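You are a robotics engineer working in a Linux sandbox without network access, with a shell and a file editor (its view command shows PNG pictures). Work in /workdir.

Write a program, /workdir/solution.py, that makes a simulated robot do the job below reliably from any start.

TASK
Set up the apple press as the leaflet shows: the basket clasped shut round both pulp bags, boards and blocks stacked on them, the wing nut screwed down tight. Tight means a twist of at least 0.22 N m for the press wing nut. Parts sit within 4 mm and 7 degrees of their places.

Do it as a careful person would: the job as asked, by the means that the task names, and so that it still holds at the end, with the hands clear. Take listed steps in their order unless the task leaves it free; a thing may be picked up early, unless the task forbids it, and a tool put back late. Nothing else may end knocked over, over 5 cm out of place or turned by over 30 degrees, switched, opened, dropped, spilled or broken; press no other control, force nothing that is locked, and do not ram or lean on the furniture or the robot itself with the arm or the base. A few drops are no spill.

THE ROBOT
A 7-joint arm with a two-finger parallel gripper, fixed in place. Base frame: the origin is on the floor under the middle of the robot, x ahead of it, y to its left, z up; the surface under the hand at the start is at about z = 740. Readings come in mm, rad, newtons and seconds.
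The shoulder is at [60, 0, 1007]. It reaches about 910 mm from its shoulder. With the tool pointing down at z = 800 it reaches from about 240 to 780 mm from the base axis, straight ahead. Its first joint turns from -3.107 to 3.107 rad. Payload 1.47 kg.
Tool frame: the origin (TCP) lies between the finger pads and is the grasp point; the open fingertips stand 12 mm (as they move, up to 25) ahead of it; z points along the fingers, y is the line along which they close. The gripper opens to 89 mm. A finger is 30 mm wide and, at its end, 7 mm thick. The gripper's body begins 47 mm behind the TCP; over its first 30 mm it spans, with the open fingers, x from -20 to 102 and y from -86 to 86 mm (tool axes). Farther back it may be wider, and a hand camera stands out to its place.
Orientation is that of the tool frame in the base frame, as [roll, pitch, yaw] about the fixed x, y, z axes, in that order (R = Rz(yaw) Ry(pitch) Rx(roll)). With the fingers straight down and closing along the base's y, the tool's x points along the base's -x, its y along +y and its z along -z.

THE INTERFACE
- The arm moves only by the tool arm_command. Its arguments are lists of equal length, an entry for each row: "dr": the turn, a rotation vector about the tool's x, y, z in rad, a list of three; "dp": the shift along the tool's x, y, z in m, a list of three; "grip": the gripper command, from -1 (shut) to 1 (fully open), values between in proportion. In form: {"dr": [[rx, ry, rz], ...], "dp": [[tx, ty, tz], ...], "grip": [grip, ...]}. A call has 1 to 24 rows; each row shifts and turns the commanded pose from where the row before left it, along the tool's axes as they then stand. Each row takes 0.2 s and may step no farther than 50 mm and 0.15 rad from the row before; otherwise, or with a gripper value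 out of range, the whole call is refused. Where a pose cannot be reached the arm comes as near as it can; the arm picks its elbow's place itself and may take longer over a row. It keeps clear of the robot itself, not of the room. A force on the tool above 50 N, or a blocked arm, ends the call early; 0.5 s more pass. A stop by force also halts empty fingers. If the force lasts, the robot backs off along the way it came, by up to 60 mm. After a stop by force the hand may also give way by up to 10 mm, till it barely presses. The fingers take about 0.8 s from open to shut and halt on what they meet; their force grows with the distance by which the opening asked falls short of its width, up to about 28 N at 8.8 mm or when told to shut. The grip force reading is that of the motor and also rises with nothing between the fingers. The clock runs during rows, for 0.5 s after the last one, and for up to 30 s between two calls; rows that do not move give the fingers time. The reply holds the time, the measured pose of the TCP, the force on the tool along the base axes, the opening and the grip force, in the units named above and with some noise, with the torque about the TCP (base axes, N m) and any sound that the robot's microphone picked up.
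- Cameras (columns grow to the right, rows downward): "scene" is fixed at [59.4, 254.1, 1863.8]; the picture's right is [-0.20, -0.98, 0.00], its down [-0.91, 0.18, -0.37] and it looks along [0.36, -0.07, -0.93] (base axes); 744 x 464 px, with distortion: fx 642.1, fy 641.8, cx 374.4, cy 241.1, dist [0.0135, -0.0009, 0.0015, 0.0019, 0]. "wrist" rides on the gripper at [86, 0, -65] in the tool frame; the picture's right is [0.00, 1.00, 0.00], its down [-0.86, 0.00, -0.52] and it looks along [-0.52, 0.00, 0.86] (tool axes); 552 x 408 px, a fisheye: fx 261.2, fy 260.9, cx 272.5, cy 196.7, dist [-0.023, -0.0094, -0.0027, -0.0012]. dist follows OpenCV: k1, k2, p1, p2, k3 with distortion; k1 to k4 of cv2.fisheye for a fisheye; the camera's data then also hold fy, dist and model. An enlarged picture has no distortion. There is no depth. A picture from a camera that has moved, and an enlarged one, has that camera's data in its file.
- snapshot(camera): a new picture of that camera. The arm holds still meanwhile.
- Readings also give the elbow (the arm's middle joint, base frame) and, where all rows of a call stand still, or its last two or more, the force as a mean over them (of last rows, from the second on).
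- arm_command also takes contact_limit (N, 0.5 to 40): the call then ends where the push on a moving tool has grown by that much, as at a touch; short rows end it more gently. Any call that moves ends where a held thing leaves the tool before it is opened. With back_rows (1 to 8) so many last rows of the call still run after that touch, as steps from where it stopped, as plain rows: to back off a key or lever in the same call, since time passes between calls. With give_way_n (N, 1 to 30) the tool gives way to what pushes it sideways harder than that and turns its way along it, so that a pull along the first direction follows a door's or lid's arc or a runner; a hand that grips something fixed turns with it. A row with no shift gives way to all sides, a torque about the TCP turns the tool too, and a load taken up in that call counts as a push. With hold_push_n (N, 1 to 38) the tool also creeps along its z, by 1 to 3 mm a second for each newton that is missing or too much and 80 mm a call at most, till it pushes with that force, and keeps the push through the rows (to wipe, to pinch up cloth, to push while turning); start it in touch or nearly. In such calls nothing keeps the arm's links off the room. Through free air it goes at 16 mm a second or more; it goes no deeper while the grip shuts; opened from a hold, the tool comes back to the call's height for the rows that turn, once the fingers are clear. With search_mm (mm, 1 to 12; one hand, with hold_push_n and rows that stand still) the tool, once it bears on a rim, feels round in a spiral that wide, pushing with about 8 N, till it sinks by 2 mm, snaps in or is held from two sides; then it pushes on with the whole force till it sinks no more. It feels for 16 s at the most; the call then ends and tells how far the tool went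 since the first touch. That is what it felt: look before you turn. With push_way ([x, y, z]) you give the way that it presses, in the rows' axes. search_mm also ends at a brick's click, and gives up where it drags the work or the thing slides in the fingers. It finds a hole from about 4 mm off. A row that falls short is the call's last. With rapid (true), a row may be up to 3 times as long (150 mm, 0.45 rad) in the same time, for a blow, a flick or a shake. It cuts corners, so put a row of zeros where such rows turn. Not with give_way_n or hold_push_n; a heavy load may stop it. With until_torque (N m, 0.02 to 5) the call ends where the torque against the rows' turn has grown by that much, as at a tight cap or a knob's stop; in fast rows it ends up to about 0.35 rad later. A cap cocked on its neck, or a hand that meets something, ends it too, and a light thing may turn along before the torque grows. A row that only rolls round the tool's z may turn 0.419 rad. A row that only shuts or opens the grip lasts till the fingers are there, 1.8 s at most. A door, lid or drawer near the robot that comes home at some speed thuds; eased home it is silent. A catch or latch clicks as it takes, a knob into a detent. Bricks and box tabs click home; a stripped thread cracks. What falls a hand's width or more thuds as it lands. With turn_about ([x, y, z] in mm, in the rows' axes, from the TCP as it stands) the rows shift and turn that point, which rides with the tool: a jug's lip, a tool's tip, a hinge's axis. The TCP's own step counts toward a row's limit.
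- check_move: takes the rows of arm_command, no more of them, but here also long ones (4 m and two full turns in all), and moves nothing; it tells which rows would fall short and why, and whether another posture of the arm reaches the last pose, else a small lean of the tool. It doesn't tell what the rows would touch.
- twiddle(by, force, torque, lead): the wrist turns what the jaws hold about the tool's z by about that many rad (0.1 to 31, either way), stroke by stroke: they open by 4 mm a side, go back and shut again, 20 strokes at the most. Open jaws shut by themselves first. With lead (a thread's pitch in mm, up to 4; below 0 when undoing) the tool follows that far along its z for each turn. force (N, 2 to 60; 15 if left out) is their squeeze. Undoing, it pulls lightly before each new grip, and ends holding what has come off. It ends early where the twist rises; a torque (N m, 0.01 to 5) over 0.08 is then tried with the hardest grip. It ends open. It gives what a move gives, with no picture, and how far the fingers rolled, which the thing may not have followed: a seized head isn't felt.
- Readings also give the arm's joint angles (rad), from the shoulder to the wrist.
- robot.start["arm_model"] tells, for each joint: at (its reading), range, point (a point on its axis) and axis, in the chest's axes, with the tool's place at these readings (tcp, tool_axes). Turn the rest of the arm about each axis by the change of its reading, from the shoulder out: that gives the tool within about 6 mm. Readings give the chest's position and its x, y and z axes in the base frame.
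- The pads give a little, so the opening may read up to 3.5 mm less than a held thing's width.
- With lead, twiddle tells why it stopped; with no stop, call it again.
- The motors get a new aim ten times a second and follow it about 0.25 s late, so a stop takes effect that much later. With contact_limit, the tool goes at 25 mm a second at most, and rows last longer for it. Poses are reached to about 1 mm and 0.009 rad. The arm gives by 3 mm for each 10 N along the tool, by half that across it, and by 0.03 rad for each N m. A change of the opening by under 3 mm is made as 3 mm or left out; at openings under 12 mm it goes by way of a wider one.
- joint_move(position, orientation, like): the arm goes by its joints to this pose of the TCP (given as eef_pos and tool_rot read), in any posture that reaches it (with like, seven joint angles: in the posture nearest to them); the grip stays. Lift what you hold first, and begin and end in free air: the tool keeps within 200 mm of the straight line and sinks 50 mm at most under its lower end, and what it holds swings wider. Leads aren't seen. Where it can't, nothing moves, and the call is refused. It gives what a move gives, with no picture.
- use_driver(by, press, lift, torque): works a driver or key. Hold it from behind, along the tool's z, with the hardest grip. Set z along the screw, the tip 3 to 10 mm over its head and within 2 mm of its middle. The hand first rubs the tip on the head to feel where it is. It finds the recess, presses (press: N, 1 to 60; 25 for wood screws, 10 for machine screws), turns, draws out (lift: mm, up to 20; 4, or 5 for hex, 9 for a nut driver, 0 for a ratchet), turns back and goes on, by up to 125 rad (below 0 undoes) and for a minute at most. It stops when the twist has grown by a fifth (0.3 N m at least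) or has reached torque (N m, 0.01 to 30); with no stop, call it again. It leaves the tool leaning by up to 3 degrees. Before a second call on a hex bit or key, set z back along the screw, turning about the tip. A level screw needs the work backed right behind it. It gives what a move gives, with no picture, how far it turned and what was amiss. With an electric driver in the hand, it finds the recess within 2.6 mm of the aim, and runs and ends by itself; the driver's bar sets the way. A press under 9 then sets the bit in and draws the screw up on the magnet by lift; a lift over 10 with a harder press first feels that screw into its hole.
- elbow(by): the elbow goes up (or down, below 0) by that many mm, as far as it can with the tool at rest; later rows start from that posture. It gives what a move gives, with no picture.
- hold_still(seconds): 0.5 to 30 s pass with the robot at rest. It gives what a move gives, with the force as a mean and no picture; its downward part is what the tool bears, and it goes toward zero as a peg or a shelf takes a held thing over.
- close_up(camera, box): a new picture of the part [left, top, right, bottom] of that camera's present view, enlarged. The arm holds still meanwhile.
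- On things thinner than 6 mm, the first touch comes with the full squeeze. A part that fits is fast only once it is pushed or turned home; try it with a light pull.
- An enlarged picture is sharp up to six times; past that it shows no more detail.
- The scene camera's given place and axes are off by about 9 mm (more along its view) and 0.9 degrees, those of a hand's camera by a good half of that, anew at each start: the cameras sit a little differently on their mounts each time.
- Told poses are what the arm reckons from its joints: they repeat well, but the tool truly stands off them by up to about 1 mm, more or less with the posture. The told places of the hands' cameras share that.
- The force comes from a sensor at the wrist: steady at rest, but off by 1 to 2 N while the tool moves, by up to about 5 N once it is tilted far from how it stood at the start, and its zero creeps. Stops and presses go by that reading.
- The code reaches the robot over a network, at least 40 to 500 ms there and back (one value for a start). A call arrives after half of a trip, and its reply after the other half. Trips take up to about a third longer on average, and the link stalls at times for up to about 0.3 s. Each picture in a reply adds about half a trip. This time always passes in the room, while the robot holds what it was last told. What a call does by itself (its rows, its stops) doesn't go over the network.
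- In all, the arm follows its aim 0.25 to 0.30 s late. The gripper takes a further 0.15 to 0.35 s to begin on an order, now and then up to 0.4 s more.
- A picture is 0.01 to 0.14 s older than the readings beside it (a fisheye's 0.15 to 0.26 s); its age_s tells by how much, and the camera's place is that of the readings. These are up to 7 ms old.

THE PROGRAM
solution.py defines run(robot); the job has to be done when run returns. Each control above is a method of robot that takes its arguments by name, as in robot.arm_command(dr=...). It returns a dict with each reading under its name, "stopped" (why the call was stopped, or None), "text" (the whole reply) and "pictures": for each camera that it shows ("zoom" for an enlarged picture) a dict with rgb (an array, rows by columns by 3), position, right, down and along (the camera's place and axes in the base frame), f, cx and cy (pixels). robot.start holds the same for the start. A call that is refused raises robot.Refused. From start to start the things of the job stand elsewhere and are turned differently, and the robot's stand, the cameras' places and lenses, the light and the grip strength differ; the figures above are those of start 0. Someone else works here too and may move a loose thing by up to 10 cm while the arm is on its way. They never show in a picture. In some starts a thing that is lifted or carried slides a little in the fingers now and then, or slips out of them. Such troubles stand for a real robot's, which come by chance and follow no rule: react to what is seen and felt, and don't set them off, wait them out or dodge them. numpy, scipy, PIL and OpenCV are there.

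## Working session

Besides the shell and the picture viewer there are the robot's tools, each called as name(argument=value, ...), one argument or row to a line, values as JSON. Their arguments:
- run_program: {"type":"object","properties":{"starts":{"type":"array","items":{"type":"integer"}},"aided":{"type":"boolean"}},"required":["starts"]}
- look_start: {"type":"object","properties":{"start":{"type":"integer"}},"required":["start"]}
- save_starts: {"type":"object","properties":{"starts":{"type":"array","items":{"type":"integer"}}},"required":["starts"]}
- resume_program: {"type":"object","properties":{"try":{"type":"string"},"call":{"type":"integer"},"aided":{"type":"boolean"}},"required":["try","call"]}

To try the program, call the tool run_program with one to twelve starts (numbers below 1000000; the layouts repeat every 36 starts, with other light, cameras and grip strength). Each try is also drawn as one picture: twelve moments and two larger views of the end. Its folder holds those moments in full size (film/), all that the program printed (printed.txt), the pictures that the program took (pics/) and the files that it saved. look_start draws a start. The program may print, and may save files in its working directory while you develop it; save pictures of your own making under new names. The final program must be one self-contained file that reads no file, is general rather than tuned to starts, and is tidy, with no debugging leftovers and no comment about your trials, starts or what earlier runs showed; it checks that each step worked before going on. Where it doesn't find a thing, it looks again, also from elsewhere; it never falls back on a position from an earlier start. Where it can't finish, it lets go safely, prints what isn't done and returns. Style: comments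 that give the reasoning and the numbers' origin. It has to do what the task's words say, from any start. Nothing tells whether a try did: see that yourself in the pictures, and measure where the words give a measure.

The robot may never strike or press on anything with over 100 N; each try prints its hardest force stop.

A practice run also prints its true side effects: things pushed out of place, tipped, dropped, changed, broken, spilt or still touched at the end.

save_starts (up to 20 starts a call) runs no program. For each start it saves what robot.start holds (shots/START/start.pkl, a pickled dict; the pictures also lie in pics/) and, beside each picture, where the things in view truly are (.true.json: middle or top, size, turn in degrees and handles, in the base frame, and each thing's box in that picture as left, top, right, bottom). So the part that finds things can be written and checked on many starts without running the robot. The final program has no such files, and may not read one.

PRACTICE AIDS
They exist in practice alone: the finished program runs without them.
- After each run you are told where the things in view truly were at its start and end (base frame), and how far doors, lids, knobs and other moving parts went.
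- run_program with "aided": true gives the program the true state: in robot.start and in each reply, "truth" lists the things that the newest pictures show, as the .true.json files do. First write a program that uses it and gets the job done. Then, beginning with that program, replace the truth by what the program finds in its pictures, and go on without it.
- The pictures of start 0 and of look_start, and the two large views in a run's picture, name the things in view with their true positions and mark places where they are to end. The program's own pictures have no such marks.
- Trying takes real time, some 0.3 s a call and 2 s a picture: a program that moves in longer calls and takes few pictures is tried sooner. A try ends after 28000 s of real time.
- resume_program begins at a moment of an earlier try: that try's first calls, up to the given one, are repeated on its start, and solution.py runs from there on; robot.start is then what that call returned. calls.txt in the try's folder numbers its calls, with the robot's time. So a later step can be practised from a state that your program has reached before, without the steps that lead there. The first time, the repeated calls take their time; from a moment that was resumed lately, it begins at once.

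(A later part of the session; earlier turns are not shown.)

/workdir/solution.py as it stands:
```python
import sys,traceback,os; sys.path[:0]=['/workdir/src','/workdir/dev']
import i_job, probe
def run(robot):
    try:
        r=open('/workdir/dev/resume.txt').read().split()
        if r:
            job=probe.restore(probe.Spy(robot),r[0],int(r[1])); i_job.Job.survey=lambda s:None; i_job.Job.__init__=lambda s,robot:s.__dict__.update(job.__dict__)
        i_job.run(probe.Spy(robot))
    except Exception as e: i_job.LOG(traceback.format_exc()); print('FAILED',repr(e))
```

```bash
cd /workdir && wc -l src/*.py && cat src/i_job.py
```

```text
   209 src/a_geometry.py
   127 src/b_parts.py
   217 src/c_vision.py
   147 src/d_arm.py
   152 src/e_eyes.py
   252 src/f_find.py
   277 src/g_plan.py
   278 src/h_scout.py
   638 src/i_job.py
  2297 total
from h_scout import *  # build: drop


# ---------------------------------------------------------------- taking and carrying

class Hold:
    """A part in the jaws, with its pose T in the tool's frame."""

    def __init__(self, thing, g):
        self.thing, self.grasp = thing, g
        self.T, self.outline = inv(g.T), thing.shape

    @property
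    def body(self):
        return np.r_[hand(round(self.grasp.width)).skin, apply(self.T, self.thing.shape.skin)]

    def see_resting(self, view, screens):
        """Measures the part before it is lifted, while only its place and turn on its support are unknown.

        A curved part is pinched along a line only, and may or may not turn to the jaws as they close.
        """
        shape, before = self.thing.shape, self.thing.T
        pinch = apply(view.tool, fingertip(self.grasp.width) * UP)
        starts = [(0, before), (0, before @ self.grasp.skew),
                  *((0.05, nudged(before, pinch, np.zeros(3), (0, 0, turn))) for turn in rad([5, -5, 10, -10]))]
        _, T, _ = max(((doubt, *settle([view], shape, start, screens, 2, 4)) for doubt, start in starts),
                      key=lambda entry: entry[2].support - entry[0])
        LOG("  resting", (inv(inv(self.grasp.T)) @ inv(view.tool) @ T)[:3, 3], np.degrees(turn_of(self.grasp.T @ inv(view.tool) @ T)), f"{_.support:.2f}")  # build: drop
        self.T = inv(view.tool) @ T
        # Later pictures are compared with this one's outline, so that the model's own errors cancel.
        self.outline = traced(view, shape, inv(view.T) @ T, 1.5 if self.thing.kind == "bag" else 0.4)

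    def see(self, views, screens):
        """The part's pose once it has slid or swung in the plane of the pads, which leave it no other freedom."""
        def slid(x):
            return nudged(self.T, fingertip(self.grasp.width) * UP, x[:3], x[3:])

        terms = [term(view, self.outline, lambda x, view=view: view.tool @ slid(x), screens) for view in views]
        fit = fit_widely(terms, [2, 0.4, 2, 0.008, 0.05, 0.015], 8, (3, 1, 3, 1, 3, 1))
        LOG("  held", fit.x * (1, 1, 1, 57, 57, 57), f"{fit.support:.2f} n{fit.count:.0f}")  # build: drop
        return slid(fit.x)


class Porter(Scout):
    """Takes parts, carries them and sets them down."""

    def __init__(self, robot):
        super().__init__(robot)
        self.hold, self.source, self.mishaps = None, None, 0

    def varied(self, choice):
        """The grasps, with their costs shuffled after mishaps in a row, so that a bad one is not tried for ever."""
        shuffle = np.random.default_rng(self.mishaps).uniform(0, max(0, self.mishaps - 1), len(choice))
        return [g._replace(cost=g.cost + extra) for g, extra in zip(choice, shuffle)]

    def plan_carry(self, thing, choice, goals, hover, most_drop):
        """The best Plan to one of the goals for which the arm also has a way, or None."""
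        if thing.kind in TOPS and room_to_lift(thing.shape, thing.T, [self.pan.bulk], 1) < 1:
            return None
        planner = self.planner(thing)
        for _ in range(4):
            plan = planner.plan(thing, choice, goals, hover * UP, self.solids(thing), most_drop)
            if plan is None:
                break
            g = plan.grasp
            ends = shifted(thing.T @ g.skew @ g.T, LIFT * UP), shifted(plan.goal @ g.T, hover * UP)
            # Only a steeply tilted hand comes near the straight wrist at which the arm flips.
            if abs(heading(ends[0])[1]) < 0.4 or planner.route(*ends, Hold(thing, g).body, 14, 25):
                return plan
            choice = [other for other in choice if norm(turn_of(inv(other.T) @ g.T)) > 0.05]
        return None

    def check_hold(self):
        """Keeps the held part's pose up to date, and notices by the closing jaws if it has slipped out."""
        thing = self.hold.thing
        thing.T = self.arm.T @ self.hold.T
        if self.arm.gap < self.hold.grasp.width / 2 or "left the tool" in (self.arm.stopped or ""):
            LOG("SLIP", thing.kind, thing.middle)  # build: drop
            self.hold = None
            self.forget(thing)
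            if thing.kind == "block":
                self.rests["block"] = [np.eye(4), rolled("block", np.eye(4), (np.pi / 2, 0, 0))]
            raise Lost(thing)

    def follow(self, way, **options):
        stopped = self.arm.go(*way, **options)
        self.check_hold()
        if stopped:
            raise Lost(self.hold.thing)

    def grip(self, thing, g, take):
        """Brings the tool from just above a part down to take, grips the part and lifts it."""
        arm, opening = self.arm, self.arm.gap
        arm.go(shifted(take, LIFT * UP))
        if arm.go(take, step=4, contact_limit=5) and arm.T[2, 3] > take[2, 3] + 4:
            raise Lost(thing.holder or thing)
        # A part that is taken askew may stay so, and then holds the jaws farther apart.
        if not g.width - 4 < arm.jaws(0) < max(g.width + 4, g.opening - 10):
            arm.jaws(opening)
            self.forget(thing)
            raise Lost(thing)
        self.hold, thing.holder = Hold(thing, g), None
        if thing.kind != "clasp":
            view = self.eyes.zoom(apply(thing.T, thing.shape.corners))
            self.hold.see_resting(view, self.solids(thing))
            self.check_hold(); TRUE(self, thing, view)  # build: drop
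        self.follow([shifted(arm.aim, LIFT * UP)], step=8)

    def approach(self, thing, g):
        """Looks at a loose part, and brings the hand over it for a grasp."""
        self.arm.jaws(g.opening)
        seen = thing.holder or thing
        self.travel(self.lookout(seen, *heading(thing.T @ g.skew @ g.T)), 235)
        view = self.eyes.look()
        if self.pan_gone([view]):
            raise Lost(self.pan)
        self.sight(thing, view, 4)
        # A last look from just above, since the part may have been moved while the arm came down.
        self.travel(shifted(thing.T @ g.skew @ g.T, LIFT * UP), 0)
        self.sight(thing, self.eyes.zoom(apply(seen.T, seen.shape.corners)), 2.5)

    def take(self, thing, g):
        self.approach(thing, g)
        take = thing.T @ g.skew @ g.T
        self.source = take, thing.T, thing.holder
        self.grip(thing, g, take)

    def way_to(self, T):
        """A low way for the tool with its part to T."""
        way = self.planner(self.hold.thing).route(self.arm.aim, T, self.hold.body, 14, 25)
        if way is None:
            raise Blocked(f"no way to carry the {self.hold.thing.kind} was found")
        return way

    def shows_press(self, T):
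        """Whether the camera would see a good part of the pan's rim, with the tool and the held part at T."""
        points = apply(inv(T) @ self.pan.T, level(arc(90, n=24), 57))
        inside = self.eyes.first.holds(self.eyes.first.pixels(apply(inv(self.eyes.mount), points)), 20)
        eye = self.eyes.mount[:3, 3]
        behind = self.hold.thing.shape.hides(apply(inv(self.hold.T), eye), apply(inv(self.hold.T), points))
        return (inside & ~behind).mean() > 0.4

    def carry(self, goal):
        """Carries the part to the press, with a look at the pan on the way, before it could strike a moved one."""
        way = self.way_to(goal @ inv(self.hold.T))
        showing = [k for k, T in enumerate(way[:-1]) if self.shows_press(T)]
        # The pan's radius, 100 mm that it may have been moved, and half a basket.
        afar = [k for k in showing if norm(way[k][:2, 3] - self.pan.T[:2, 3]) > 270]
        for k in afar[-1:] or showing[:1]:
            self.follow(way[:k + 1], step=25)
            way = way[k + 1:]
            if self.pan_gone([self.eyes.zoom(apply(self.pan.T, self.pan.shape.corners))]):
                raise Lost(self.pan)
        self.follow(way, step=25)

    def let_go(self):
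        self.hold = None
        self.arm.jaws(self.arm.gap + LET_GO)
        self.arm.move(LIFT * UP, step=8)

    def set_down(self, T):
        """Brings the tool over T, lowers the part till it touches, and lets go."""
        self.follow(self.way_to(shifted(T, LIFT * UP)), step=25)
        self.arm.go(shifted(T, -4 * UP), step=2, contact_limit=4)
        self.check_hold()
        self.let_go()

    def put_back(self):
        """Sets the part in hand, if any, down where it was taken."""
        for _ in range(3):
            if self.hold:
                thing = self.hold.thing
                with contextlib.suppress(Lost):
                    self.set_down(self.source[0])
                    thing.T, thing.holder = self.source[1:]
        if self.hold:
            raise Unfinished(f"the {self.hold.thing.kind} could not be put back")

    def fetch(self, thing):
        """Sets a part on a free spot in easy reach, upright if it can; returns whether there was a way."""
        if thing.holder:
            return False
        choice, centred = self.varied(fetching_grasps(thing.kind)), pose(-thing.shape.middle * (1, 1, 0))
        # A block on its side may be rolled either way, while a clasp can only lie.
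        upright = dict(block=[centred, centred @ rolled("block", np.eye(4), (np.pi, 0, 0))], clasp=[])
        as_it_lies = [shifted(thing.T, -np.r_[thing.middle[:2], self.table])] * int(lean_of(thing.T) > 1)
        spots = self.free_spots(thing)[:24:6]
        for rests, spot in itertools.product((upright.get(thing.kind, [centred]), as_it_lies), spots):
            goals = [flat(*spot, self.table, yaw) @ rest for yaw in rad(np.arange(0, 360, 30)) for rest in rests]
            plan = goals and self.plan_carry(thing, choice, goals, LIFT, 0)
            if plan:
                LOG("== fetch", thing.kind, spot, f"cost {plan.cost:.1f}", np.degrees(turn_of(plan.grasp.skew)), np.degrees(heading(thing.T @ plan.grasp.skew @ plan.grasp.T)))  # build: drop
                self.take(thing, plan.grasp)
                self.set_down(plan.goal @ inv(self.hold.T))
                self.forget(thing)
                self.search(spot)
                return True
        return False

    def drag(self, by):
        """Lowers the shut fingertips on the part under them, slides it along by that much, and rises again."""
        arm, way = self.arm, by / norm(by)
        if arm.move(-(LIFT + 5) * UP, step=2, contact_limit=2):
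            start, free, asked, gone = arm.T[:3, 3], arm.force, 0, 0
            # With 6 N the fingertip holds better than the part's support. That takes 2 mm on steel and 4 on a bag.
            for _ in range(3):
                if arm.move(-2 * UP, step=1, rest=2) or arm.force[2] - free[2] > 6:
                    break
            # The arm gives by about 1 mm for each newton, so it goes on by what is missing, unless the part is stuck.
            while norm(by) - gone > 0.7 and asked - gone < 14 and (free - arm.force) @ way < 12 and not arm.stopped:
                stride = min(norm(by) - gone, 12)
                arm.move(stride * way, step=1.5, rest=2)
                asked, gone = asked + stride, (arm.T[:3, 3] - start) @ way
            arm.move((gone - asked) * way, step=2)
        arm.move(LIFT * UP, step=8)

    def pull_clear(self, thing):
        """Drags a flat part out from under the pan or from between others; returns whether there was a way."""
        if thing.kind not in TOPS or thing.holder:
            return False
        planner, shape, choice = self.planner(thing), thing.shape, self.varied(presses(thing, TOPS[thing.kind]))
        tightest = min(2, clearance(shape, thing.T, planner.obstacles))
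        ways = level(np.r_[arc(35, n=12)[1:], arc(70, n=12)[1:]], 0)
        goals = [shifted(thing.T, by) for by in ways[self.inland((thing.middle + ways)[:, :2]) > 50]
                 if all(clearance(shape, shifted(thing.T, share * by), planner.obstacles) >= tightest
                        for share in (0.25, 0.5, 0.75, 1))]
        now, *rooms = (room_to_lift(shape, T, planner.obstacles, 40) for T in [thing.T, *goals])
        for least in (35, 20, 5):
            better = [goal for goal, room in zip(goals, rooms) if room > max(least, now + 5)]
            plan = better and planner.plan(thing, choice, better, LIFT * UP, self.solids(thing), 0)
            if plan:
                by = (plan.goal - thing.T)[:3, 3]
                LOG("== fetch drag", thing.kind, by, least, f"cost {plan.cost:.1f}", np.degrees(heading(thing.T @ plan.grasp.T)), plan.grasp.T[:3, 3])  # build: drop
                self.approach(thing, plan.grasp)
                self.arm.go(shifted(thing.T @ plan.grasp.T, LIFT * UP))
                self.drag(by)
                self.forget(thing)
                self.search(thing.middle + by)
                return True
        return False


# ---------------------------------------------------------------- the job

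# What goes where, in the leaflet's order: a kind of part and its seats in the pan's frame. Halves are
# aimed outward by half their play, so that they clear each other, the keys and the spindle.
HALF_TURN = flat(0, 0, 0, np.pi)
STEPS = [(kind, [seat] if kind in ("plate", "nut") else [seat, HALF_TURN @ seat]) for kind, seat in [
    ("basket", flat(0, 1.3, FLOOR)), ("clasp", flat(EYE_X, 0, 98)), ("bag", flat(0, 0.3, FLOOR)),
    ("board", flat(0, 1.4, 130)), ("block", flat(21, 0, 144, np.pi / 2)), ("block", flat(0, 21, 164)),
    ("plate", flat(0, 0, 184)), ("nut", flat(0, 0, SPINDLE_TOP - 2))]]
# The turns, in degrees, after which a part sits just as well.
ALIKE = dict(clasp=180, block=180, plate=30, nut=30)
# How high over its seat a part is lined up: about 10 mm over the rim, eye or spindle that it has to pass.
HOVER = dict(basket=24, clasp=35, bag=104, board=18, block=12, plate=41, nut=12)
# How far a part may be let go over its seat where the fingers do not fit into the basket or between blocks.
MOST_DROP = dict(bag=33, board=4.4, block=3)
# Where to aim, one try after the other, when a part lands on a rim: the play is only about 1 mm each way.
RETRIES = [(0, 0), (0, 1), (0, -1), (1.5, 0), (-1.5, 0), (0, 2), (2.5, 1), (-2.5, 1), (0, -2)]
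# What is checked again after bags and boards, or after a mishap with one, since they rub on the basket halves.
DISTURBED = dict(bag=("basket", "clasp"), board=("clasp",))
NUT_SEAT, PITCH = 200.0, 1.75  # the plate's top, and the lead of the M12 spindle
TIGHT = 0.35  # N m, to be read twice in a row: 0.22 is asked for, and a reading may be 0.1 off while the pads slip


class Job(Porter):
    """Builds up the press."""

    def __init__(self, robot):
        super().__init__(robot)
        self.steps, self.faults = [(kind, list(seats)) for kind, seats in STEPS], []

    def look_at(self, thing, seat, spindle):
        """An enlarged picture of a part and of its seat with 20 mm round it, and maybe of the spindle's top."""
        corners = thing.shape.corners
        around = corners + 20 * np.sign(corners - thing.shape.middle) * (1, 1, 0)
< truncated lines 287-369 >
...   if fit.support < 0.4:
            # With so much freedom a model matches a little better by chance, which must not count.
            wide = Fit(terms, [6, 6, 4, 0.05, 0.05, 0.3], 22)
            LOG("  wide", round(fit.support, 2), round(wide.support, 2), wide.x)  # build: drop
            fit = wide if wide.support > fit.support + 0.1 else fit
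        thing.T = nudged(goal, middle, fit.x[:3], fit.x[3:])
        LOG("  seated", fit.x * (1, 1, 1, 57, 57, 57), f"{fit.support:.2f} n{fit.count:.0f}"); TRUE(self, thing, views[-1])  # build: drop
        if fit.support < 0.2:
            raise Lost(thing)
        return fit.x[:3], np.degrees(norm(fit.x[3:5] if thing.kind in ("plate", "nut") else fit.x[3:]))

    def reach_for(self, part, choice, goal):
        """Brings the hand over a part of the press, ready to move it to a goal; returns the grasp, or None."""
        plan = self.planner(part).plan(part, choice, [goal], LIFT * UP, self.solids(part), 0)
        with contextlib.suppress(Blocked):
            if plan:
                LOG("  nudge", part.kind, (goal - part.T)[:3, 3], np.degrees(heading(part.T @ plan.grasp.T)), plan.grasp.width)  # build: drop
                self.arm.jaws(plan.grasp.opening)
                self.travel(shifted(part.T @ plan.grasp.T, LIFT * UP), 0)
                return plan.grasp
        return None

    def centre(self, thing, seat):
        """Inspects a part and, since no finger fits beside a bag or board, slides those by a fingertip on top."""
        shift, turn = self.inspect(thing, seat)
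        for _ in range(4):
            off, downhill = shift @ thing.T[:3, 0], thing.T[:3, 2] * (1, 1, 0)
            if thing.kind == "bag" and abs(off) > 1 and norm(shift[:2]) > 2.1 and abs(shift[2]) < 3:
                # A bag has play along the seam, and goes a little farther than asked once it slides.
                by, spots = -0.7 * off * thing.T[:3, 0], [(12 * np.sign(off), 32, HEIGHT["bag"])]
            elif thing.kind == "board" and (norm(downhill) > 0.045 or shift[2] > 2.2):
                # A board that has caught on the rim, 6 mm up, leans by 4 to 8 degrees toward where it has to go.
                by, spots = (40 * downhill - shift) * (1, 1, 0), TOPS["board"]
            else:
                break
            if not self.reach_for(thing, presses(thing, spots), shifted(thing.T, by)):
                break
            self.drag(by)
            shift, turn = self.inspect(thing, seat)
        return shift, turn

    def square_up(self, part):
        """Measures a basket half or a clasp again, and eases it back into its seat if need be."""
        for _ in range(3):
            shift, goal = self.inspect(part, part.seat)[0], self.pan.T @ part.seat
            # A half has 2.2 mm of play along the seam, and each millimetre of it turns the clasps by 4 degrees.
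            if part.kind == "clasp":
                goal, amiss = shifted(goal, shift * (0.5, 0.5, 1)), abs(yaw_of(inv(goal) @ part.T)) > rad(3.5)
            else:
                amiss = norm(shift) > 3.5
            g = amiss and self.reach_for(part, grasps(part.kind), goal)
            if not g:
                break
            if not self.arm.go(part.T @ g.T, step=4, contact_limit=5):
                self.arm.jaws(0)
                self.arm.go(goal @ g.T, step=2, turn=0.03, rest=2, contact_limit=10)
            self.let_go()

    def review(self, kind):
        """Checks the parts that putting in one of this kind may have disturbed."""
        for part in self.press:
            if part.kind in DISTURBED.get(kind, ()):
                self.square_up(part)
        return True

    def waiting_place(self, thing, plan):
        """Where a part is brought first: beside its seat, as far as the hand has room and the arm reaches."""
        g, hover = plan.grasp, shifted(plan.goal, HOVER[thing.kind] * UP)
        outward = (apply(plan.goal, thing.shape.middle) - self.pan.T[:3, 3]) * (1, 1, 0)
        # A part for the spindle waits where the camera sees the spindle's top past it.
        outward = (hover @ g.T)[:3, 0] * (-1.4, -1.4, 0) if thing.kind in ("plate", "nut") else outward / norm(outward)
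        for aside in (40, 25, 10, 0):
            T = shifted(hover, aside * outward + 8 * UP)
            if self.reach.comfortable(T @ g.T) and fits(g.width, T @ g.T, self.solids(thing)):
                return T
        return hover

    def put_in(self, thing, plan, aim):
        """Lowers a part to aim, in the pan's frame, and lets go; one not in hand is first lifted off its seat."""
        g = plan.grasp
        try:
            if not self.hold:
                too_high = (thing.middle - apply(plan.goal, thing.shape.middle))[2]
                take = shifted(thing.T @ g.T, max(0, plan.drop - too_high) * UP)
                self.arm.jaws(g.opening)
                self.travel(shifted(take, LIFT * UP), 0)
                self.grip(thing, g, take)
            # A board is lowered till the fingers touch the rim, so that it is deep enough not to catch on it.
            self.insert(aim, 0 if thing.kind == "board" else plan.drop)
        except (Lost, Blocked):
            # A part that has slipped out over its seat may well have landed in it.
            if self.hold:
                raise
            self.arm.jaws(g.width + LET_GO)
            self.arm.move(LIFT * UP, step=8)
            return
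        if thing.kind == "nut":
            self.tighten()
        elif thing.kind == "bag":
            # A bag swings toward the off-centre grip as it leaves it, so it starts from the other side.
            self.arm.move(-2.5 * np.sign(g.T[0, 3]) * plan.goal[:3, 0], step=1, contact_limit=3)
        self.let_go()

    def seat(self, thing, plan):
        """Brings a part to its seat, checks it there, and takes it again if it does not sit well."""
        kind = thing.kind
        seat = aim = inv(self.pan.T) @ plan.goal
        self.take(thing, plan.grasp)
        self.carry(self.waiting_place(thing, plan))
        for _ in range(3):
            self.put_in(thing, plan, aim)
            if kind == "nut":
                seat = flat(0, 0, NUT_SEAT, yaw_of(inv(self.pan.T) @ thing.T))
            shift, turn = self.centre(thing, seat)
            # Only blocks lie free, and so are held to half the 4 mm allowed; the others are guided by their seats.
            good = norm(shift[:2]) < (2 if kind == "block" else 3.3) and abs(shift[2]) < 3 and turn < 4.5
            # A bag that is down in the basket is out of the fingers' reach.
            if good or kind == "nut" or plan.drop - shift[2] > 6:
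                break
            if kind == "block" and norm(shift) < 5:
                aim = shifted(aim, -0.5 * (inv(self.pan.T)[:3, :3] @ shift) * (1, 1, 0))
        if abs(shift[2]) > 5:
            raise Unfinished(f"a {kind} is not down in its place")
        thing.seat = seat
        if norm(shift) > 4 or turn > 7:
            self.faults.append(f"a {kind} sits {norm(shift):.1f} mm and {turn:.0f} degrees off its place")

    def screw(self, angle, step, rest=0, **options):
        """Turns the tool clockwise round the spindle; returns why it was stopped, or None."""
        axis, count = inv(self.arm.aim) @ pose(self.pan.T[:3, 3]), int(abs(angle) / step) + 1
        return self.arm.rows([axis @ flat(0, 0, 0, -angle / count) @ inv(axis)] * count + [np.eye(4)] * rest, **options)

    def wind(self, zero):
        """Turns the nut on by a degree at a time, as far as the wrist goes; returns whether it got tight.

        The pads slip round the hub from about 0.3 N m, and then drive the nut by its wings.
        """
        twists = [0]
        while self.arm.joints[6] < 2.85 and len(twists) < 300:
            self.screw(0.018, 0.02, rest=2)
            twists.append(self.arm.torque[2] - zero)
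            LOG("slow", self.arm.joints[6].round(2).item(), twists[-1].round(2).item(), round(self.arm.T[2, 3], 1))  # build: drop
            if min(twists[-2:]) > TIGHT:
                return True
        return False

    def tighten(self):
        """Runs the nut down by half turns and tightens it."""
        arm, nut, g = self.arm, self.hold.thing, self.hold.grasp
        level, zero = nut.T[2, 3], arm.torque[2]
        # From the spindle's top it is 15 mm at the most, or 17 half turns.
        for _ in range(24):
            angle = 2.0 - arm.joints[6]
            level = max(self.pan.T[2, 3] + NUT_SEAT, level - PITCH * angle / (2 * np.pi))
            # A light push lets the thread catch. Running free, the twist stays under 0.06 N m.
            if self.screw(angle, 0.135, hold_push_n=4, until_torque=0.1):
                arm.aim = arm.T
                if self.wind(zero):
                    nut.T = arm.T @ inv(g.T)
                    return
            LOG("stroke", arm.joints[6].round(2).item(), (arm.torque[2] - zero).round(2).item(), round(arm.T[2, 3], 1), round(level, 1))  # build: drop
            # The open fingers rise over the wings, go back by half a turn and grip the hub again.
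            self.hold = None
            again = pose((*self.pan.T[:2, 3], level + g.T[2, 3]), pointing(heading(arm.T)[0] + np.pi))
            arm.aim = arm.T
            arm.jaws(g.opening)
            arm.rows([pose((0, 0, -12))] * 2 + [pose(turn=(0, 0, -np.pi / 8))] * 8)
            arm.go(shifted(again, 24 * UP), again, step=10)
            zero = arm.torque[2]
            if abs(arm.jaws(0) - g.width) > 6:
                raise Unfinished("the nut could not be gripped again")
        raise Unfinished("the nut did not get tight")

    # ------------------------------------------------------------ the steps

    def plan(self, thing, seat):
        """A Plan for a part to a seat in the pan's frame, or None."""
        goal, choice = self.pan.T @ seat, self.varied(grasps(thing.kind))
        if thing.kind == "board":
            # A board fits its basket half with only 1.5 mm to spare, so it goes by where that half stands.
            half = min((part for part in self.press if part.kind == "basket"),
                       key=lambda part: norm(part.middle - apply(goal, thing.shape.middle)))
            goal = flat(*apply(half.T, (0, 0.2, 0))[:2], goal[2, 3], yaw_of(half.T))
        elif thing.kind == "nut":
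            choice = [g for g in choice if g.T[2, 2] < -0.999]
        goals = [goal @ flat(0, 0, 0, rad(yaw)) for yaw in range(0, 360, ALIKE.get(thing.kind, 360))]
        plan = self.plan_carry(thing, choice, goals, HOVER[thing.kind], MOST_DROP.get(thing.kind, 0))
        if plan and thing.kind == "nut":
            # With the wrist wound back, the first stroke takes the nut well onto its thread.
            wrist = self.reach.joints(plan.goal @ plan.grasp.T)[6]
            plan = plan._replace(goal=plan.goal @ flat(0, 0, 0, wrist + 2.2))
        return plan

    def fill(self, kind, seats):
        """Works toward filling one of the seats with the nearest part of the kind; returns whether all are filled."""
        HOOK("step", self)  # build: drop
        self.unwind()
        if self.mishaps:
            self.review(kind)
        things = sorted((thing for thing in self.loose if thing.kind == kind),
                        key=lambda thing: norm(thing.middle - self.pan.middle))
        if not things:
            views = self.sweep(np.linspace(86, -34, 8))
            # If nothing matches well, the next best gets a look from near by.
            for kinds, least in ((COUNTS, 0.8), (("holder", kind) if kind == "clasp" else (kind,), 0.6)):
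                self.gather(views, kinds, least)
                if kind in (thing.kind for thing in self.loose):
                    return False
            raise Unfinished(f"a {kind} was not found")
        for thing in things:
            plans = [(plan, k) for k, seat in enumerate(seats) if (plan := self.plan(thing, seat))]
            if plans:
                break
        else:
            if not any(self.pull_clear(thing) or self.fetch(thing) for thing in things):
                raise Unfinished(f"no way to take a {kind} was found")
            return False
        plan, k = min(plans, key=lambda entry: entry[0].cost)
        # Near the end of the arm's reach, only weak and slanting grasps also suit the seat. From a slant
        # of 22 degrees, which costs 3, the camera sees only the top of a bag and cannot tell how it leans.
        awkward = plan.cost > (2.9 if kind == "bag" else 4.3) - self.mishaps
        if awkward and norm((thing.middle - self.reach.shoulder)[:2]) > 680 and self.fetch(thing):
            return False
        LOG("==", kind, f"cost {plan.cost:.1f} drop {plan.drop:.0f}", np.degrees(heading(thing.T @ plan.grasp.T)), np.degrees(heading(plan.goal @ plan.grasp.T)), plan.grasp.T[:3, 3])  # build: drop
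        self.seat(thing, plan)
        del seats[k]
        self.forget(thing)
        self.press.append(thing)
        self.mishaps = 0
        return not seats

    def persist(self, task, *details):
        """Repeats a task till it tells that it is done, and recovers from what goes wrong meanwhile."""
        place = None
        for _ in range(12):
            try:
                if place is not None:
                    self.put_back()
                    self.arm.move(LIFT * UP, step=8)
                    self.unwind()
                    self.search(place)
                    place = None
                if task(*details):
                    return
            except (Lost, Blocked) as trouble:
                LOG("LOST", getattr(trouble, "thing", self.pan).kind, repr(trouble))  # build: drop
                self.mishaps += 1
                # What stands in the hand's way unforeseen is most likely the pan with its spindle.
                place = (trouble.thing if isinstance(trouble, Lost) else self.pan).middle
        raise Unfinished("too much went wrong in one step")

    def work(self):
        for kind, seats in self.steps:
            if not seats: continue  # build: drop
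            self.persist(self.fill, kind, seats)
            self.persist(self.review, kind)

    def leave(self):
        """Frees the hand without letting anything fall, and takes it up and away from the work."""
        with contextlib.suppress(Unfinished):
            self.put_back()
        if self.hold:
            self.arm.move(-300 * UP, step=4, contact_limit=4)
        if self.arm.grip < -0.99:
            self.let_go()
        with contextlib.suppress(Unfinished):
            self.travel(self.outlook(self.reach.bearing(self.arm.T[:3, 3]), 330, 0.3))


def run(robot):
    job = Job(robot)
    try:
        job.survey()
        job.work()
    except Unfinished as trouble:
        print(f"Stopped, since {trouble}.")
    job.leave()
    job.eyes.look(); HOOK('end', job)  # build: drop
    for fault in job.faults + [f"{len(seats)} x {kind} not in place" for kind, seats in job.steps if seats]:
        print("Not done:", fault)
```

```bash
cd /workdir && sed -n 283,372p src/i_job.py; grep -n "nudge\|seated\|TRUE\|true" runs/051_start116/log.txt | sed -n 1,70p | cut -c1-200
```

```text
        hold, thing = self.hold, self.hold.thing
        on_spindle = thing.kind in ("plate", "nut")
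        view = self.look_at(thing, seat, on_spindle)
        T = hold.see([view], self.solids(thing))
        if norm(apply(T, thing.shape.corners) - apply(hold.T, thing.shape.corners), axis=1).max() > 4:
            # An edge of the press may pass for the part's own, but does not rise with the hand.
            self.arm.move(15 * UP, step=8, rest=2)
            self.check_hold()
            before, view = view, self.look_at(thing, seat, on_spindle)
            T = hold.see([before, view], self.solids(thing))
        hold.T, thing.T = T, view.tool @ T
        self.find_press([view], thing, ["pan"] if on_spindle else ["pan", "basket", "board", "block"])
        TRUE(self, thing, view)  # build: drop

    def line_up(self, seat):
        """Hovers the part right over its seat, given in the pan's frame."""
        thing = self.hold.thing
        for _ in range(4):
            self.measure(seat)
            hover = shifted(self.pan.T @ seat, HOVER[thing.kind] * UP)
            off = norm((apply(hover, thing.shape.corners) - apply(thing.T, thing.shape.corners))[:, :2], axis=1).max()
            self.follow([hover @ inv(self.hold.T)], step=10, rest=2, contact_limit=5)
            if off < 2.5:
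                break

    def lower(self, goal, drop):
        """Lowers the part till it touches or is drop over its goal; returns whether it got there."""
        kind, put = self.hold.thing.kind, shifted(goal @ inv(self.hold.T), drop * UP)
        # Clasp, bag and plate may rub on their way in. For the rest, more force would only swing them in the fingers.
        limit = dict(clasp=6, bag=6, plate=8).get(kind, 3)
        if self.arm.aim[2, 3] < put[2, 3] + 45 or not self.arm.go(shifted(put, 40 * UP), step=4, contact_limit=limit):
            self.check_hold()
            self.arm.go(put if drop else shifted(put, -6 * UP), step=1.5, contact_limit=limit)
        self.check_hold()
        short = self.arm.T[2, 3] - put[2, 3]
        LOG("  lowered", (self.arm.T - put)[:3, 3], "drop", round(drop, 1), bool(self.arm.stopped))  # build: drop
        # Rims, keys and eyes stand 6 mm or more over a seat.
        return short < 3.5

    def insert(self, seat, drop):
        """Lowers the held part into its seat, aiming a little differently each time that it lands on a rim."""
        for x, y in RETRIES:
            aim = seat @ flat(x, y, 0)
            self.line_up(aim)
            hover = self.arm.aim
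            if self.lower(self.pan.T @ aim, drop):
                return
            on_rim = self.arm.T[2, 3] < hover[2, 3] - 3
            self.follow([hover], step=8)
            if not on_rim:
                break
        # It must sit in the fingers otherwise than thought, and has to be taken anew.
        raise Lost(self.hold.thing)

    def inspect(self, thing, seat):
        """Measures a part that has been let go; returns by what shift and how many degrees it is off its seat.

        Seen from straight over the spindle, its place does not depend on any height; a second view tells those.
        """
        thing.T = self.pan.T @ seat
        near = norm(self.arm.T[:2, 3] - self.pan.T[:2, 3]) < 250
        views = [self.look_at(thing, seat, False)] if near else []
        R = pointing(heading(self.arm.aim)[0] if near else self.reach.bearing(self.pan.middle), 0.26)
        overhead = pose(apply(self.pan.T, 370 * UP) - R @ self.eyes.mount[:3, 3], R)
        above = self.planner().perch(overhead, self.arm.gap, 235)
        if above is not None:
            with contextlib.suppress(Blocked):
                self.travel(above, 0)
                views.append(self.look_at(thing, seat, True))
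        self.find_press(views, thing, ["pan"])
        goal = self.pan.T @ seat
        middle, screens = apply(goal, thing.shape.middle), self.solids(thing)
        terms = [term(view, thing.shape, lambda x: nudged(goal, middle, x[:3], x[3:]), screens) for view in views]
        # Little but its top shows of a bag, so its place is best told by taking it as upright.
        lean = 0.008 if thing.kind == "bag" else 0.025
        fit = Fit(terms, [1.7, 1.7, 1.5, lean, lean, dict(nut=0.3, clasp=0.1).get(thing.kind, 0.03)], 7)
        if fit.support < 0.4:
            # With so much freedom a model matches a little better by chance, which must not count.
            wide = Fit(terms, [6, 6, 4, 0.05, 0.05, 0.3], 22)
            LOG("  wide", round(fit.support, 2), round(wide.support, 2), wide.x)  # build: drop
            fit = wide if wide.support > fit.support + 0.1 else fit
        thing.T = nudged(goal, middle, fit.x[:3], fit.x[3:])
        LOG("  seated", fit.x * (1, 1, 1, 57, 57, 57), f"{fit.support:.2f} n{fit.count:.0f}"); TRUE(self, thing, views[-1])  # build: drop
        if fit.support < 0.2:
            raise Lost(thing)
        return fit.x[:3], np.degrees(norm(fit.x[3:5] if thing.kind in ("plate", "nut") else fit.x[3:]))

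    def reach_for(self, part, choice, goal):
        """Brings the hand over a part of the press, ready to move it to a goal; returns the grasp, or None."""
        plan = self.planner(part).plan(part, choice, [goal], LIFT * UP, self.solids(part), 0)
5:  seated [-1.4 -0.4 -0.8  0.1  0.   0.1] 0.58 n1484
10:  seated [ 1.  -9.7  4.4 -2.5  2.  -0.2] 0.52 n1223
12:  nudge basket [ 0.6 11.9 -3.4] [89.7 35.5] 10
22:  seated [ 0.1 -0.2 -0.5  0.2  0.5  0.7] 0.56 n968
26:  seated [ 0.9  0.4  0.2  1.9  0.2 -6.7] 0.56 n832
28:  nudge clasp [-0.4 -1.  -0. ] [83.3 23.9] 20
38:  seated [ 0.4 -0.4 -0.3  1.9  0.3  0.5] 0.49 n808
42:  seated [-1.1 -1.2 -1.3  1.8 -0.2 -1.4] 0.40 n409
75:  seated [-1.  -0.4  0.8 -0.1 -0.5  0.9] 0.56 n617
79:  seated [ 0.1 -0.6  0.7 -0.   0.1  0.7] 0.54 n1318
83:  seated [-0.  -0.3  0.3  0.7 -0.2  0.5] 0.57 n461
87:  seated [-1.6 -0.9 -1.1 -2.  -0.  -2.4] 0.59 n434
124:  seated [-2.   0.4 -1.4 -0.1  0.2  1.2] 0.64 n378
192:  seated [ 3.8 -3.   1.4  0.3 -0.1 -1.8] 0.57 n485
194:  nudge bag [0.1 2.  0. ] [-30.  32.] 0
208:  seated [ 2.2 -1.7 -0.2  0.   0.4 -2.1] 0.65 n357
210:  nudge bag [0.  1.1 0. ] [90. 32.] 0
225:  seated [ 3.6 -2.   1.8  0.1 -0.3 -2.2] 0.67 n407
227:  nudge bag [0.1 1.3 0. ] [90. 32.] 0
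241:  seated [ 3.6 -1.9  1.8  0.1 -0.4 -2.2] 0.66 n406
243:  nudge bag [0.  1.2 0. ] [90. 32.] 0
257:  seated [ 3.6 -2.   1.1  0.1 -0.5 -2.2] 0.66 n410
261:  seated [-1.1 -1.  -0.6  0.5  0.4  0. ] 0.49 n957
265:  seated [ 0.2 -1.4  0.2 -0.1  1.1  0.1] 0.54 n844
269:  seated [0.1 0.3 0.2 2.  0.  1.4] 0.57 n723
273:  seated [-0.3 -2.5 -0.3 -1.9 -0.1  1. ] 0.43 n442
308:  seated [ 0.1  1.6  0.3 -0.6  0.2 -0.3] 0.67 n576
345:  seated [ 0.8  1.6  1.1 -0.2 -1.4 -0.9] 0.73 n726
349:  seated [-0.2  1.3  0.6  1.3  0.2  0.7] 0.52 n644
353:  seated [-0.9 -1.  -0.6 -2.3  0.1 -0.3] 0.60 n529
388:  seated [-3.4 -0.4  0.6  0.6 -0.6  0.3] 0.76 n675
419:  seated [-1.6 -0.5  0.4  0.7 -0.4  0.3] 0.76 n676
456:  seated [-2.1 -0.7  0.5  0.4 -1.2 -0.1] 0.75 n676
476:  seated [ 0.1  0.6 -0.   0.4 -1.1  0.9] 0.73 n668
511:  seated [ 1.4  0.5 -0.9 -0.4 -2.5 -0.1] 0.67 n630
549:  seated [-0.3 -0.7 -0.4 -0.7 -0.1  0.4] 0.64 n676
585:  seated [-0.1  0.7 -1.4 -0.1 -0.  -0.2] 0.65 n1685
723:  seated [ 0.2  0.6 -0.7  0.2  0.5  1.4] 0.68 n1168
```

```bash
cd /workdir && cat dev/t43.py; for r in 049 050 051; do OMP_NUM_THREADS=1 python dev/t43.py $r; done
```

```text
"""bag offsets in the bag's frame: measured / true, per inspection"""
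import re,glob,sys,numpy as np
num=lambda s:[float(x) for x in re.findall(r'-?\d+\.?\d*(?:e-?\d+)?',s)]
for f in sorted(sum([glob.glob(f'/workdir/runs/{p}*/log.txt') for p in sys.argv[1:]],[])):
    L=open(f).read().split('\n'); out=[]
    for i,l in enumerate(L):
        if l.startswith('== bag'):
            v=[num(x) for x in re.findall(r'\[([^\]]*)\]',l)]; yaw=np.radians(v[1][0]); gx=v[2][0]
            # tool yaw is the bag's or opposite
            out.append(f"\n  t{v[1][1]:.0f} gx{gx:.0f}"); first=True; tcp=None
        if l.startswith('  lowered') and out and out[-1].startswith('\n'): tcp=np.array(num(L[i-1])[1:3])
        if l.startswith('  press'): pan=np.array(num(l)[:2])
        if l.startswith('  seated') and ' err bag' in L[i+1] and ' pan ' in L[i+1]:
            v=re.findall(r'\[([^\]]*)\]',L[i+1]); e=np.array(num(v[0]))-num(v[1]); s=np.array(num(l)[:6])
            R=np.array([[np.cos(yaw),np.sin(yaw)],[-np.sin(yaw),np.cos(yaw)]])
            if tcp is not None and (R@(tcp-pan))[1]<0: R=-R
            sg=np.diag([np.sign(gx),1]); m=sg@R@s[:2]; t=sg@R@(s[:3]-e)[:2]; out.append(f"({m[0]:.1f},{m[1]:.1f}|{t[0]:.1f},{t[1]:.1f} {s[5]*np.sign(gx):.0f}d)")
    print(f.split('/')[-2],' '.join(out))
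049_start108 
  t8 gx28 (2.8,0.1|3.2,0.5 -3d) (1.4,-0.0|1.1,-0.3 -3d) 
  t30 gx-33 (2.5,-2.5|2.5,-1.9 2d) (1.6,-3.1|0.5,-2.2 2d) (1.0,-2.7|0.5,-1.1 2d)
049_start112 
  t8 gx-28 (2.8,-0.4|2.2,0.6 -1d) (2.0,-1.0|1.3,0.7 -1d) (-1.9,-2.4|-2.9,-1.0 -1d) (-1.1,-2.0|-2.8,-1.1 -3d) (-1.6,-1.7|-2.8,-1.1 -1d) 
  t8 gx28 (3.6,0.1|3.5,0.0 -1d) (-1.1,0.6|-2.6,1.6 -1d)
049_start113 
  t8 gx28 (3.2,-1.5|3.0,0.3 -1d) (-0.1,-0.3|0.3,0.3 -0d) 
  t8 gx-28 (3.3,-2.5|3.5,-0.8 -0d) (0.6,-0.1|-0.2,-0.1 0d)
049_start115 
  t8 gx28 (2.4,-3.7|3.0,-2.4 3d) (-2.0,-3.0|-2.9,-1.3 4d) (-2.4,-1.8|-2.0,-1.3 2d) (-2.9,-2.4|-2.0,-1.3 3d) (0.9,-1.0|1.0,-0.2 1d) 
  t8 gx28 (2.4,0.6|2.1,0.6 -1d) (-1.6,0.2|-1.9,0.6 -1d)
049_start116 
  t22 gx-34 
  t22 gx-34 
  t22 gx-30 
  t22 gx-30 
  t-22 gx-30 (1.7,-0.7|-0.0,-0.3 2d) 
  t8 gx-28 (4.3,0.6|4.1,1.7 -4d) (-1.5,-0.1|-1.0,0.7 -3d)
049_start117 
  t8 gx28 (1.8,-1.1|1.7,-0.3 -1d) (2.4,-1.8|1.8,-0.4 -2d) (1.7,-1.0|1.6,-0.3 -1d) 
  t8 gx-28 (2.5,-0.4|2.0,-0.1 -2d) (1.1,-1.6|0.0,-1.3 -2d)
049_start121 
  t15 gx-31 (1.6,-1.7|1.2,-1.1 -2d) (0.4,-1.3|0.1,-1.3 -1d) 
  t8 gx-28 (2.5,-0.9|3.1,0.8 -2d) (2.6,0.1|3.1,0.9 -0d) (1.7,0.4|2.0,1.9 -1d)
049_start122 
  t8 gx28 (3.0,-2.1|3.6,-0.4 1d) (-0.5,-1.1|-1.4,0.7 2d) 
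  t8 gx28 (2.0,-0.2|2.3,-0.4 -0d)
049_start124 
  t8 gx-28 (2.0,-1.2|2.4,0.7 -2d) (1.1,-0.8|1.3,0.7 -1d) 
  t8 gx28 
  t8 gx28 (2.6,0.3|3.4,0.6 -2d) (-1.3,0.2|-0.6,-0.2 -3d)
049_start125 
  t8 gx-28 (2.5,-1.1|2.4,0.6 -0d) (-1.3,-2.1|-2.6,-0.1 -0d) (-1.9,-1.5|-2.6,-0.2 1d) (-0.2,-2.2|-0.6,-1.3 -1d) 
  t8 gx28 (1.7,-1.9|1.1,-2.3 1d) (0.4,-1.5|-0.1,-1.3 1d)
050_start116 
  t-8 gx28 (-0.4,-0.8|0.0,0.7 -0d) 
  t-8 gx28 (-4.9,-2.5|-5.1,-2.3 -0d) (-2.3,-2.4|-2.9,-2.3 -1d) (-2.2,-3.0|-2.0,-2.4 -2d) (-2.6,-3.6|-2.0,-2.3 -1d) (-0.2,-3.0|0.0,-2.3 -2d)
051_start116 
  t-8 gx28 (-0.4,-2.0|1.9,-0.3 1d) 
  t8 gx-28 (3.0,-3.8|3.0,-2.3 2d) (1.7,-2.2|2.0,-2.2 2d) (2.0,-3.6|2.0,-2.3 2d) (1.9,-3.6|2.0,-2.3 2d) (2.0,-3.6|1.9,-2.2 2d)
```

```bash
cd /workdir && cp -r src tmp/src_ctx12 && python dev/build.py solution.py && wc -l solution.py && awk 'length>120' solution.py | wc -l && python dev/unused.py solution.py; grep -n "LOG\|TRUE\|HOOK\|truth\|open(\|pickle\|build" solution.py; cp solution.py tmp/final_v1.py; cat dev/fin.py; sed -n 1,40p solution.py
```

```text
2263 lines, longest 120
2263 solution.py
0
local leave_out clear 914
local leave_out clear 913
# final errors from the text that run_program prints (pasted on stdin)
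import sys,re,numpy as np
def final(things):
    pan=[t for t in things if t[0]=='press pan'][0]; a=np.radians(pan[2]); R=np.array([[np.cos(a),-np.sin(a)],[np.sin(a),np.cos(a)]]); o=np.array(pan[1][:2])+R@(0,9); out=[]
    N={'basket half':[(0,31,89,0)],'steel clasp':[(72,0,123,0)],'apple pulp bag':[(0,30,86,0)],'half-moon board':[(0,30.5,137,0)],'press block':[(21,0,154,90),(0,21,174,0)],'thrust plate':[(0,0,192,None)],'press wing nut':[(0,0,212,None)]}
    for n,c,y in things:
        if n in N:
            p=np.r_[R.T@(np.array(c[:2])-o),c[2]-740]; d,w=min(((s*p[:2]-q[:2],p[2]-q[2]),q[3]) if 0 else (np.r_[s*p[:2]-q[:2],p[2]-q[2]].tolist(),q[3]) for q in N[n] for s in(1,-1)) if 0 else min(((np.r_[s*p[:2]-q[:2],p[2]-q[2]],q[3]) for q in N[n] for s in(1,-1)),key=lambda e:np.linalg.norm(e[0]))
            t=0 if w is None else (y-pan[2]-w+90)%180-90; out.append(f"{n.split()[-1]}({d[0]:.0f},{d[1]:.0f},{d[2]:.0f},{t:.0f}d)"+('!!' if np.linalg.norm(d)>4 or abs(t)>7 else ''))
    return ' '.join(out).replace('-0','0')
"""Sets up an apple press as its leaflet shows.

The hand camera is calibrated on the fingers and on the press pan, and a sweep of the table finds the
parts by colour and by matching edge models. Then, in the leaflet's order, each part is looked at,
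gripped, measured in the hand together with its seat, lowered by touch and inspected: basket halves,
clasps, pulp bags, boards, two layers of blocks, thrust plate and wing nut, which is tightened by its
measured twist. A part that slips out or has been moved is searched for and taken again.

Lengths are in mm and angles in rad, unless said otherwise.
"""

import collections
import contextlib
import copy
import functools
import itertools

import cv2
import numpy as np
from scipy.spatial import ConvexHull, KDTree
from scipy.spatial.transform import Rotation

inv = np.linalg.inv
norm = np.linalg.norm
rad = np.radians
UP = np.array([0.0, 0.0, 1.0])


# ---------------------------------------------------------------- poses (4 x 4, mm)

def pose(place=(0, 0, 0), turn=(0, 0, 0)):
    """A pose from a place and either a rotation vector or a rotation matrix."""
    T = np.eye(4)
    T[:3, :3] = turn if np.ndim(turn) == 2 else Rotation.from_rotvec(turn).as_matrix()
    T[:3, 3] = place
    return T


def flat(x, y, z, yaw=0.0):
    return pose((x, y, z), (0, 0, yaw))
```

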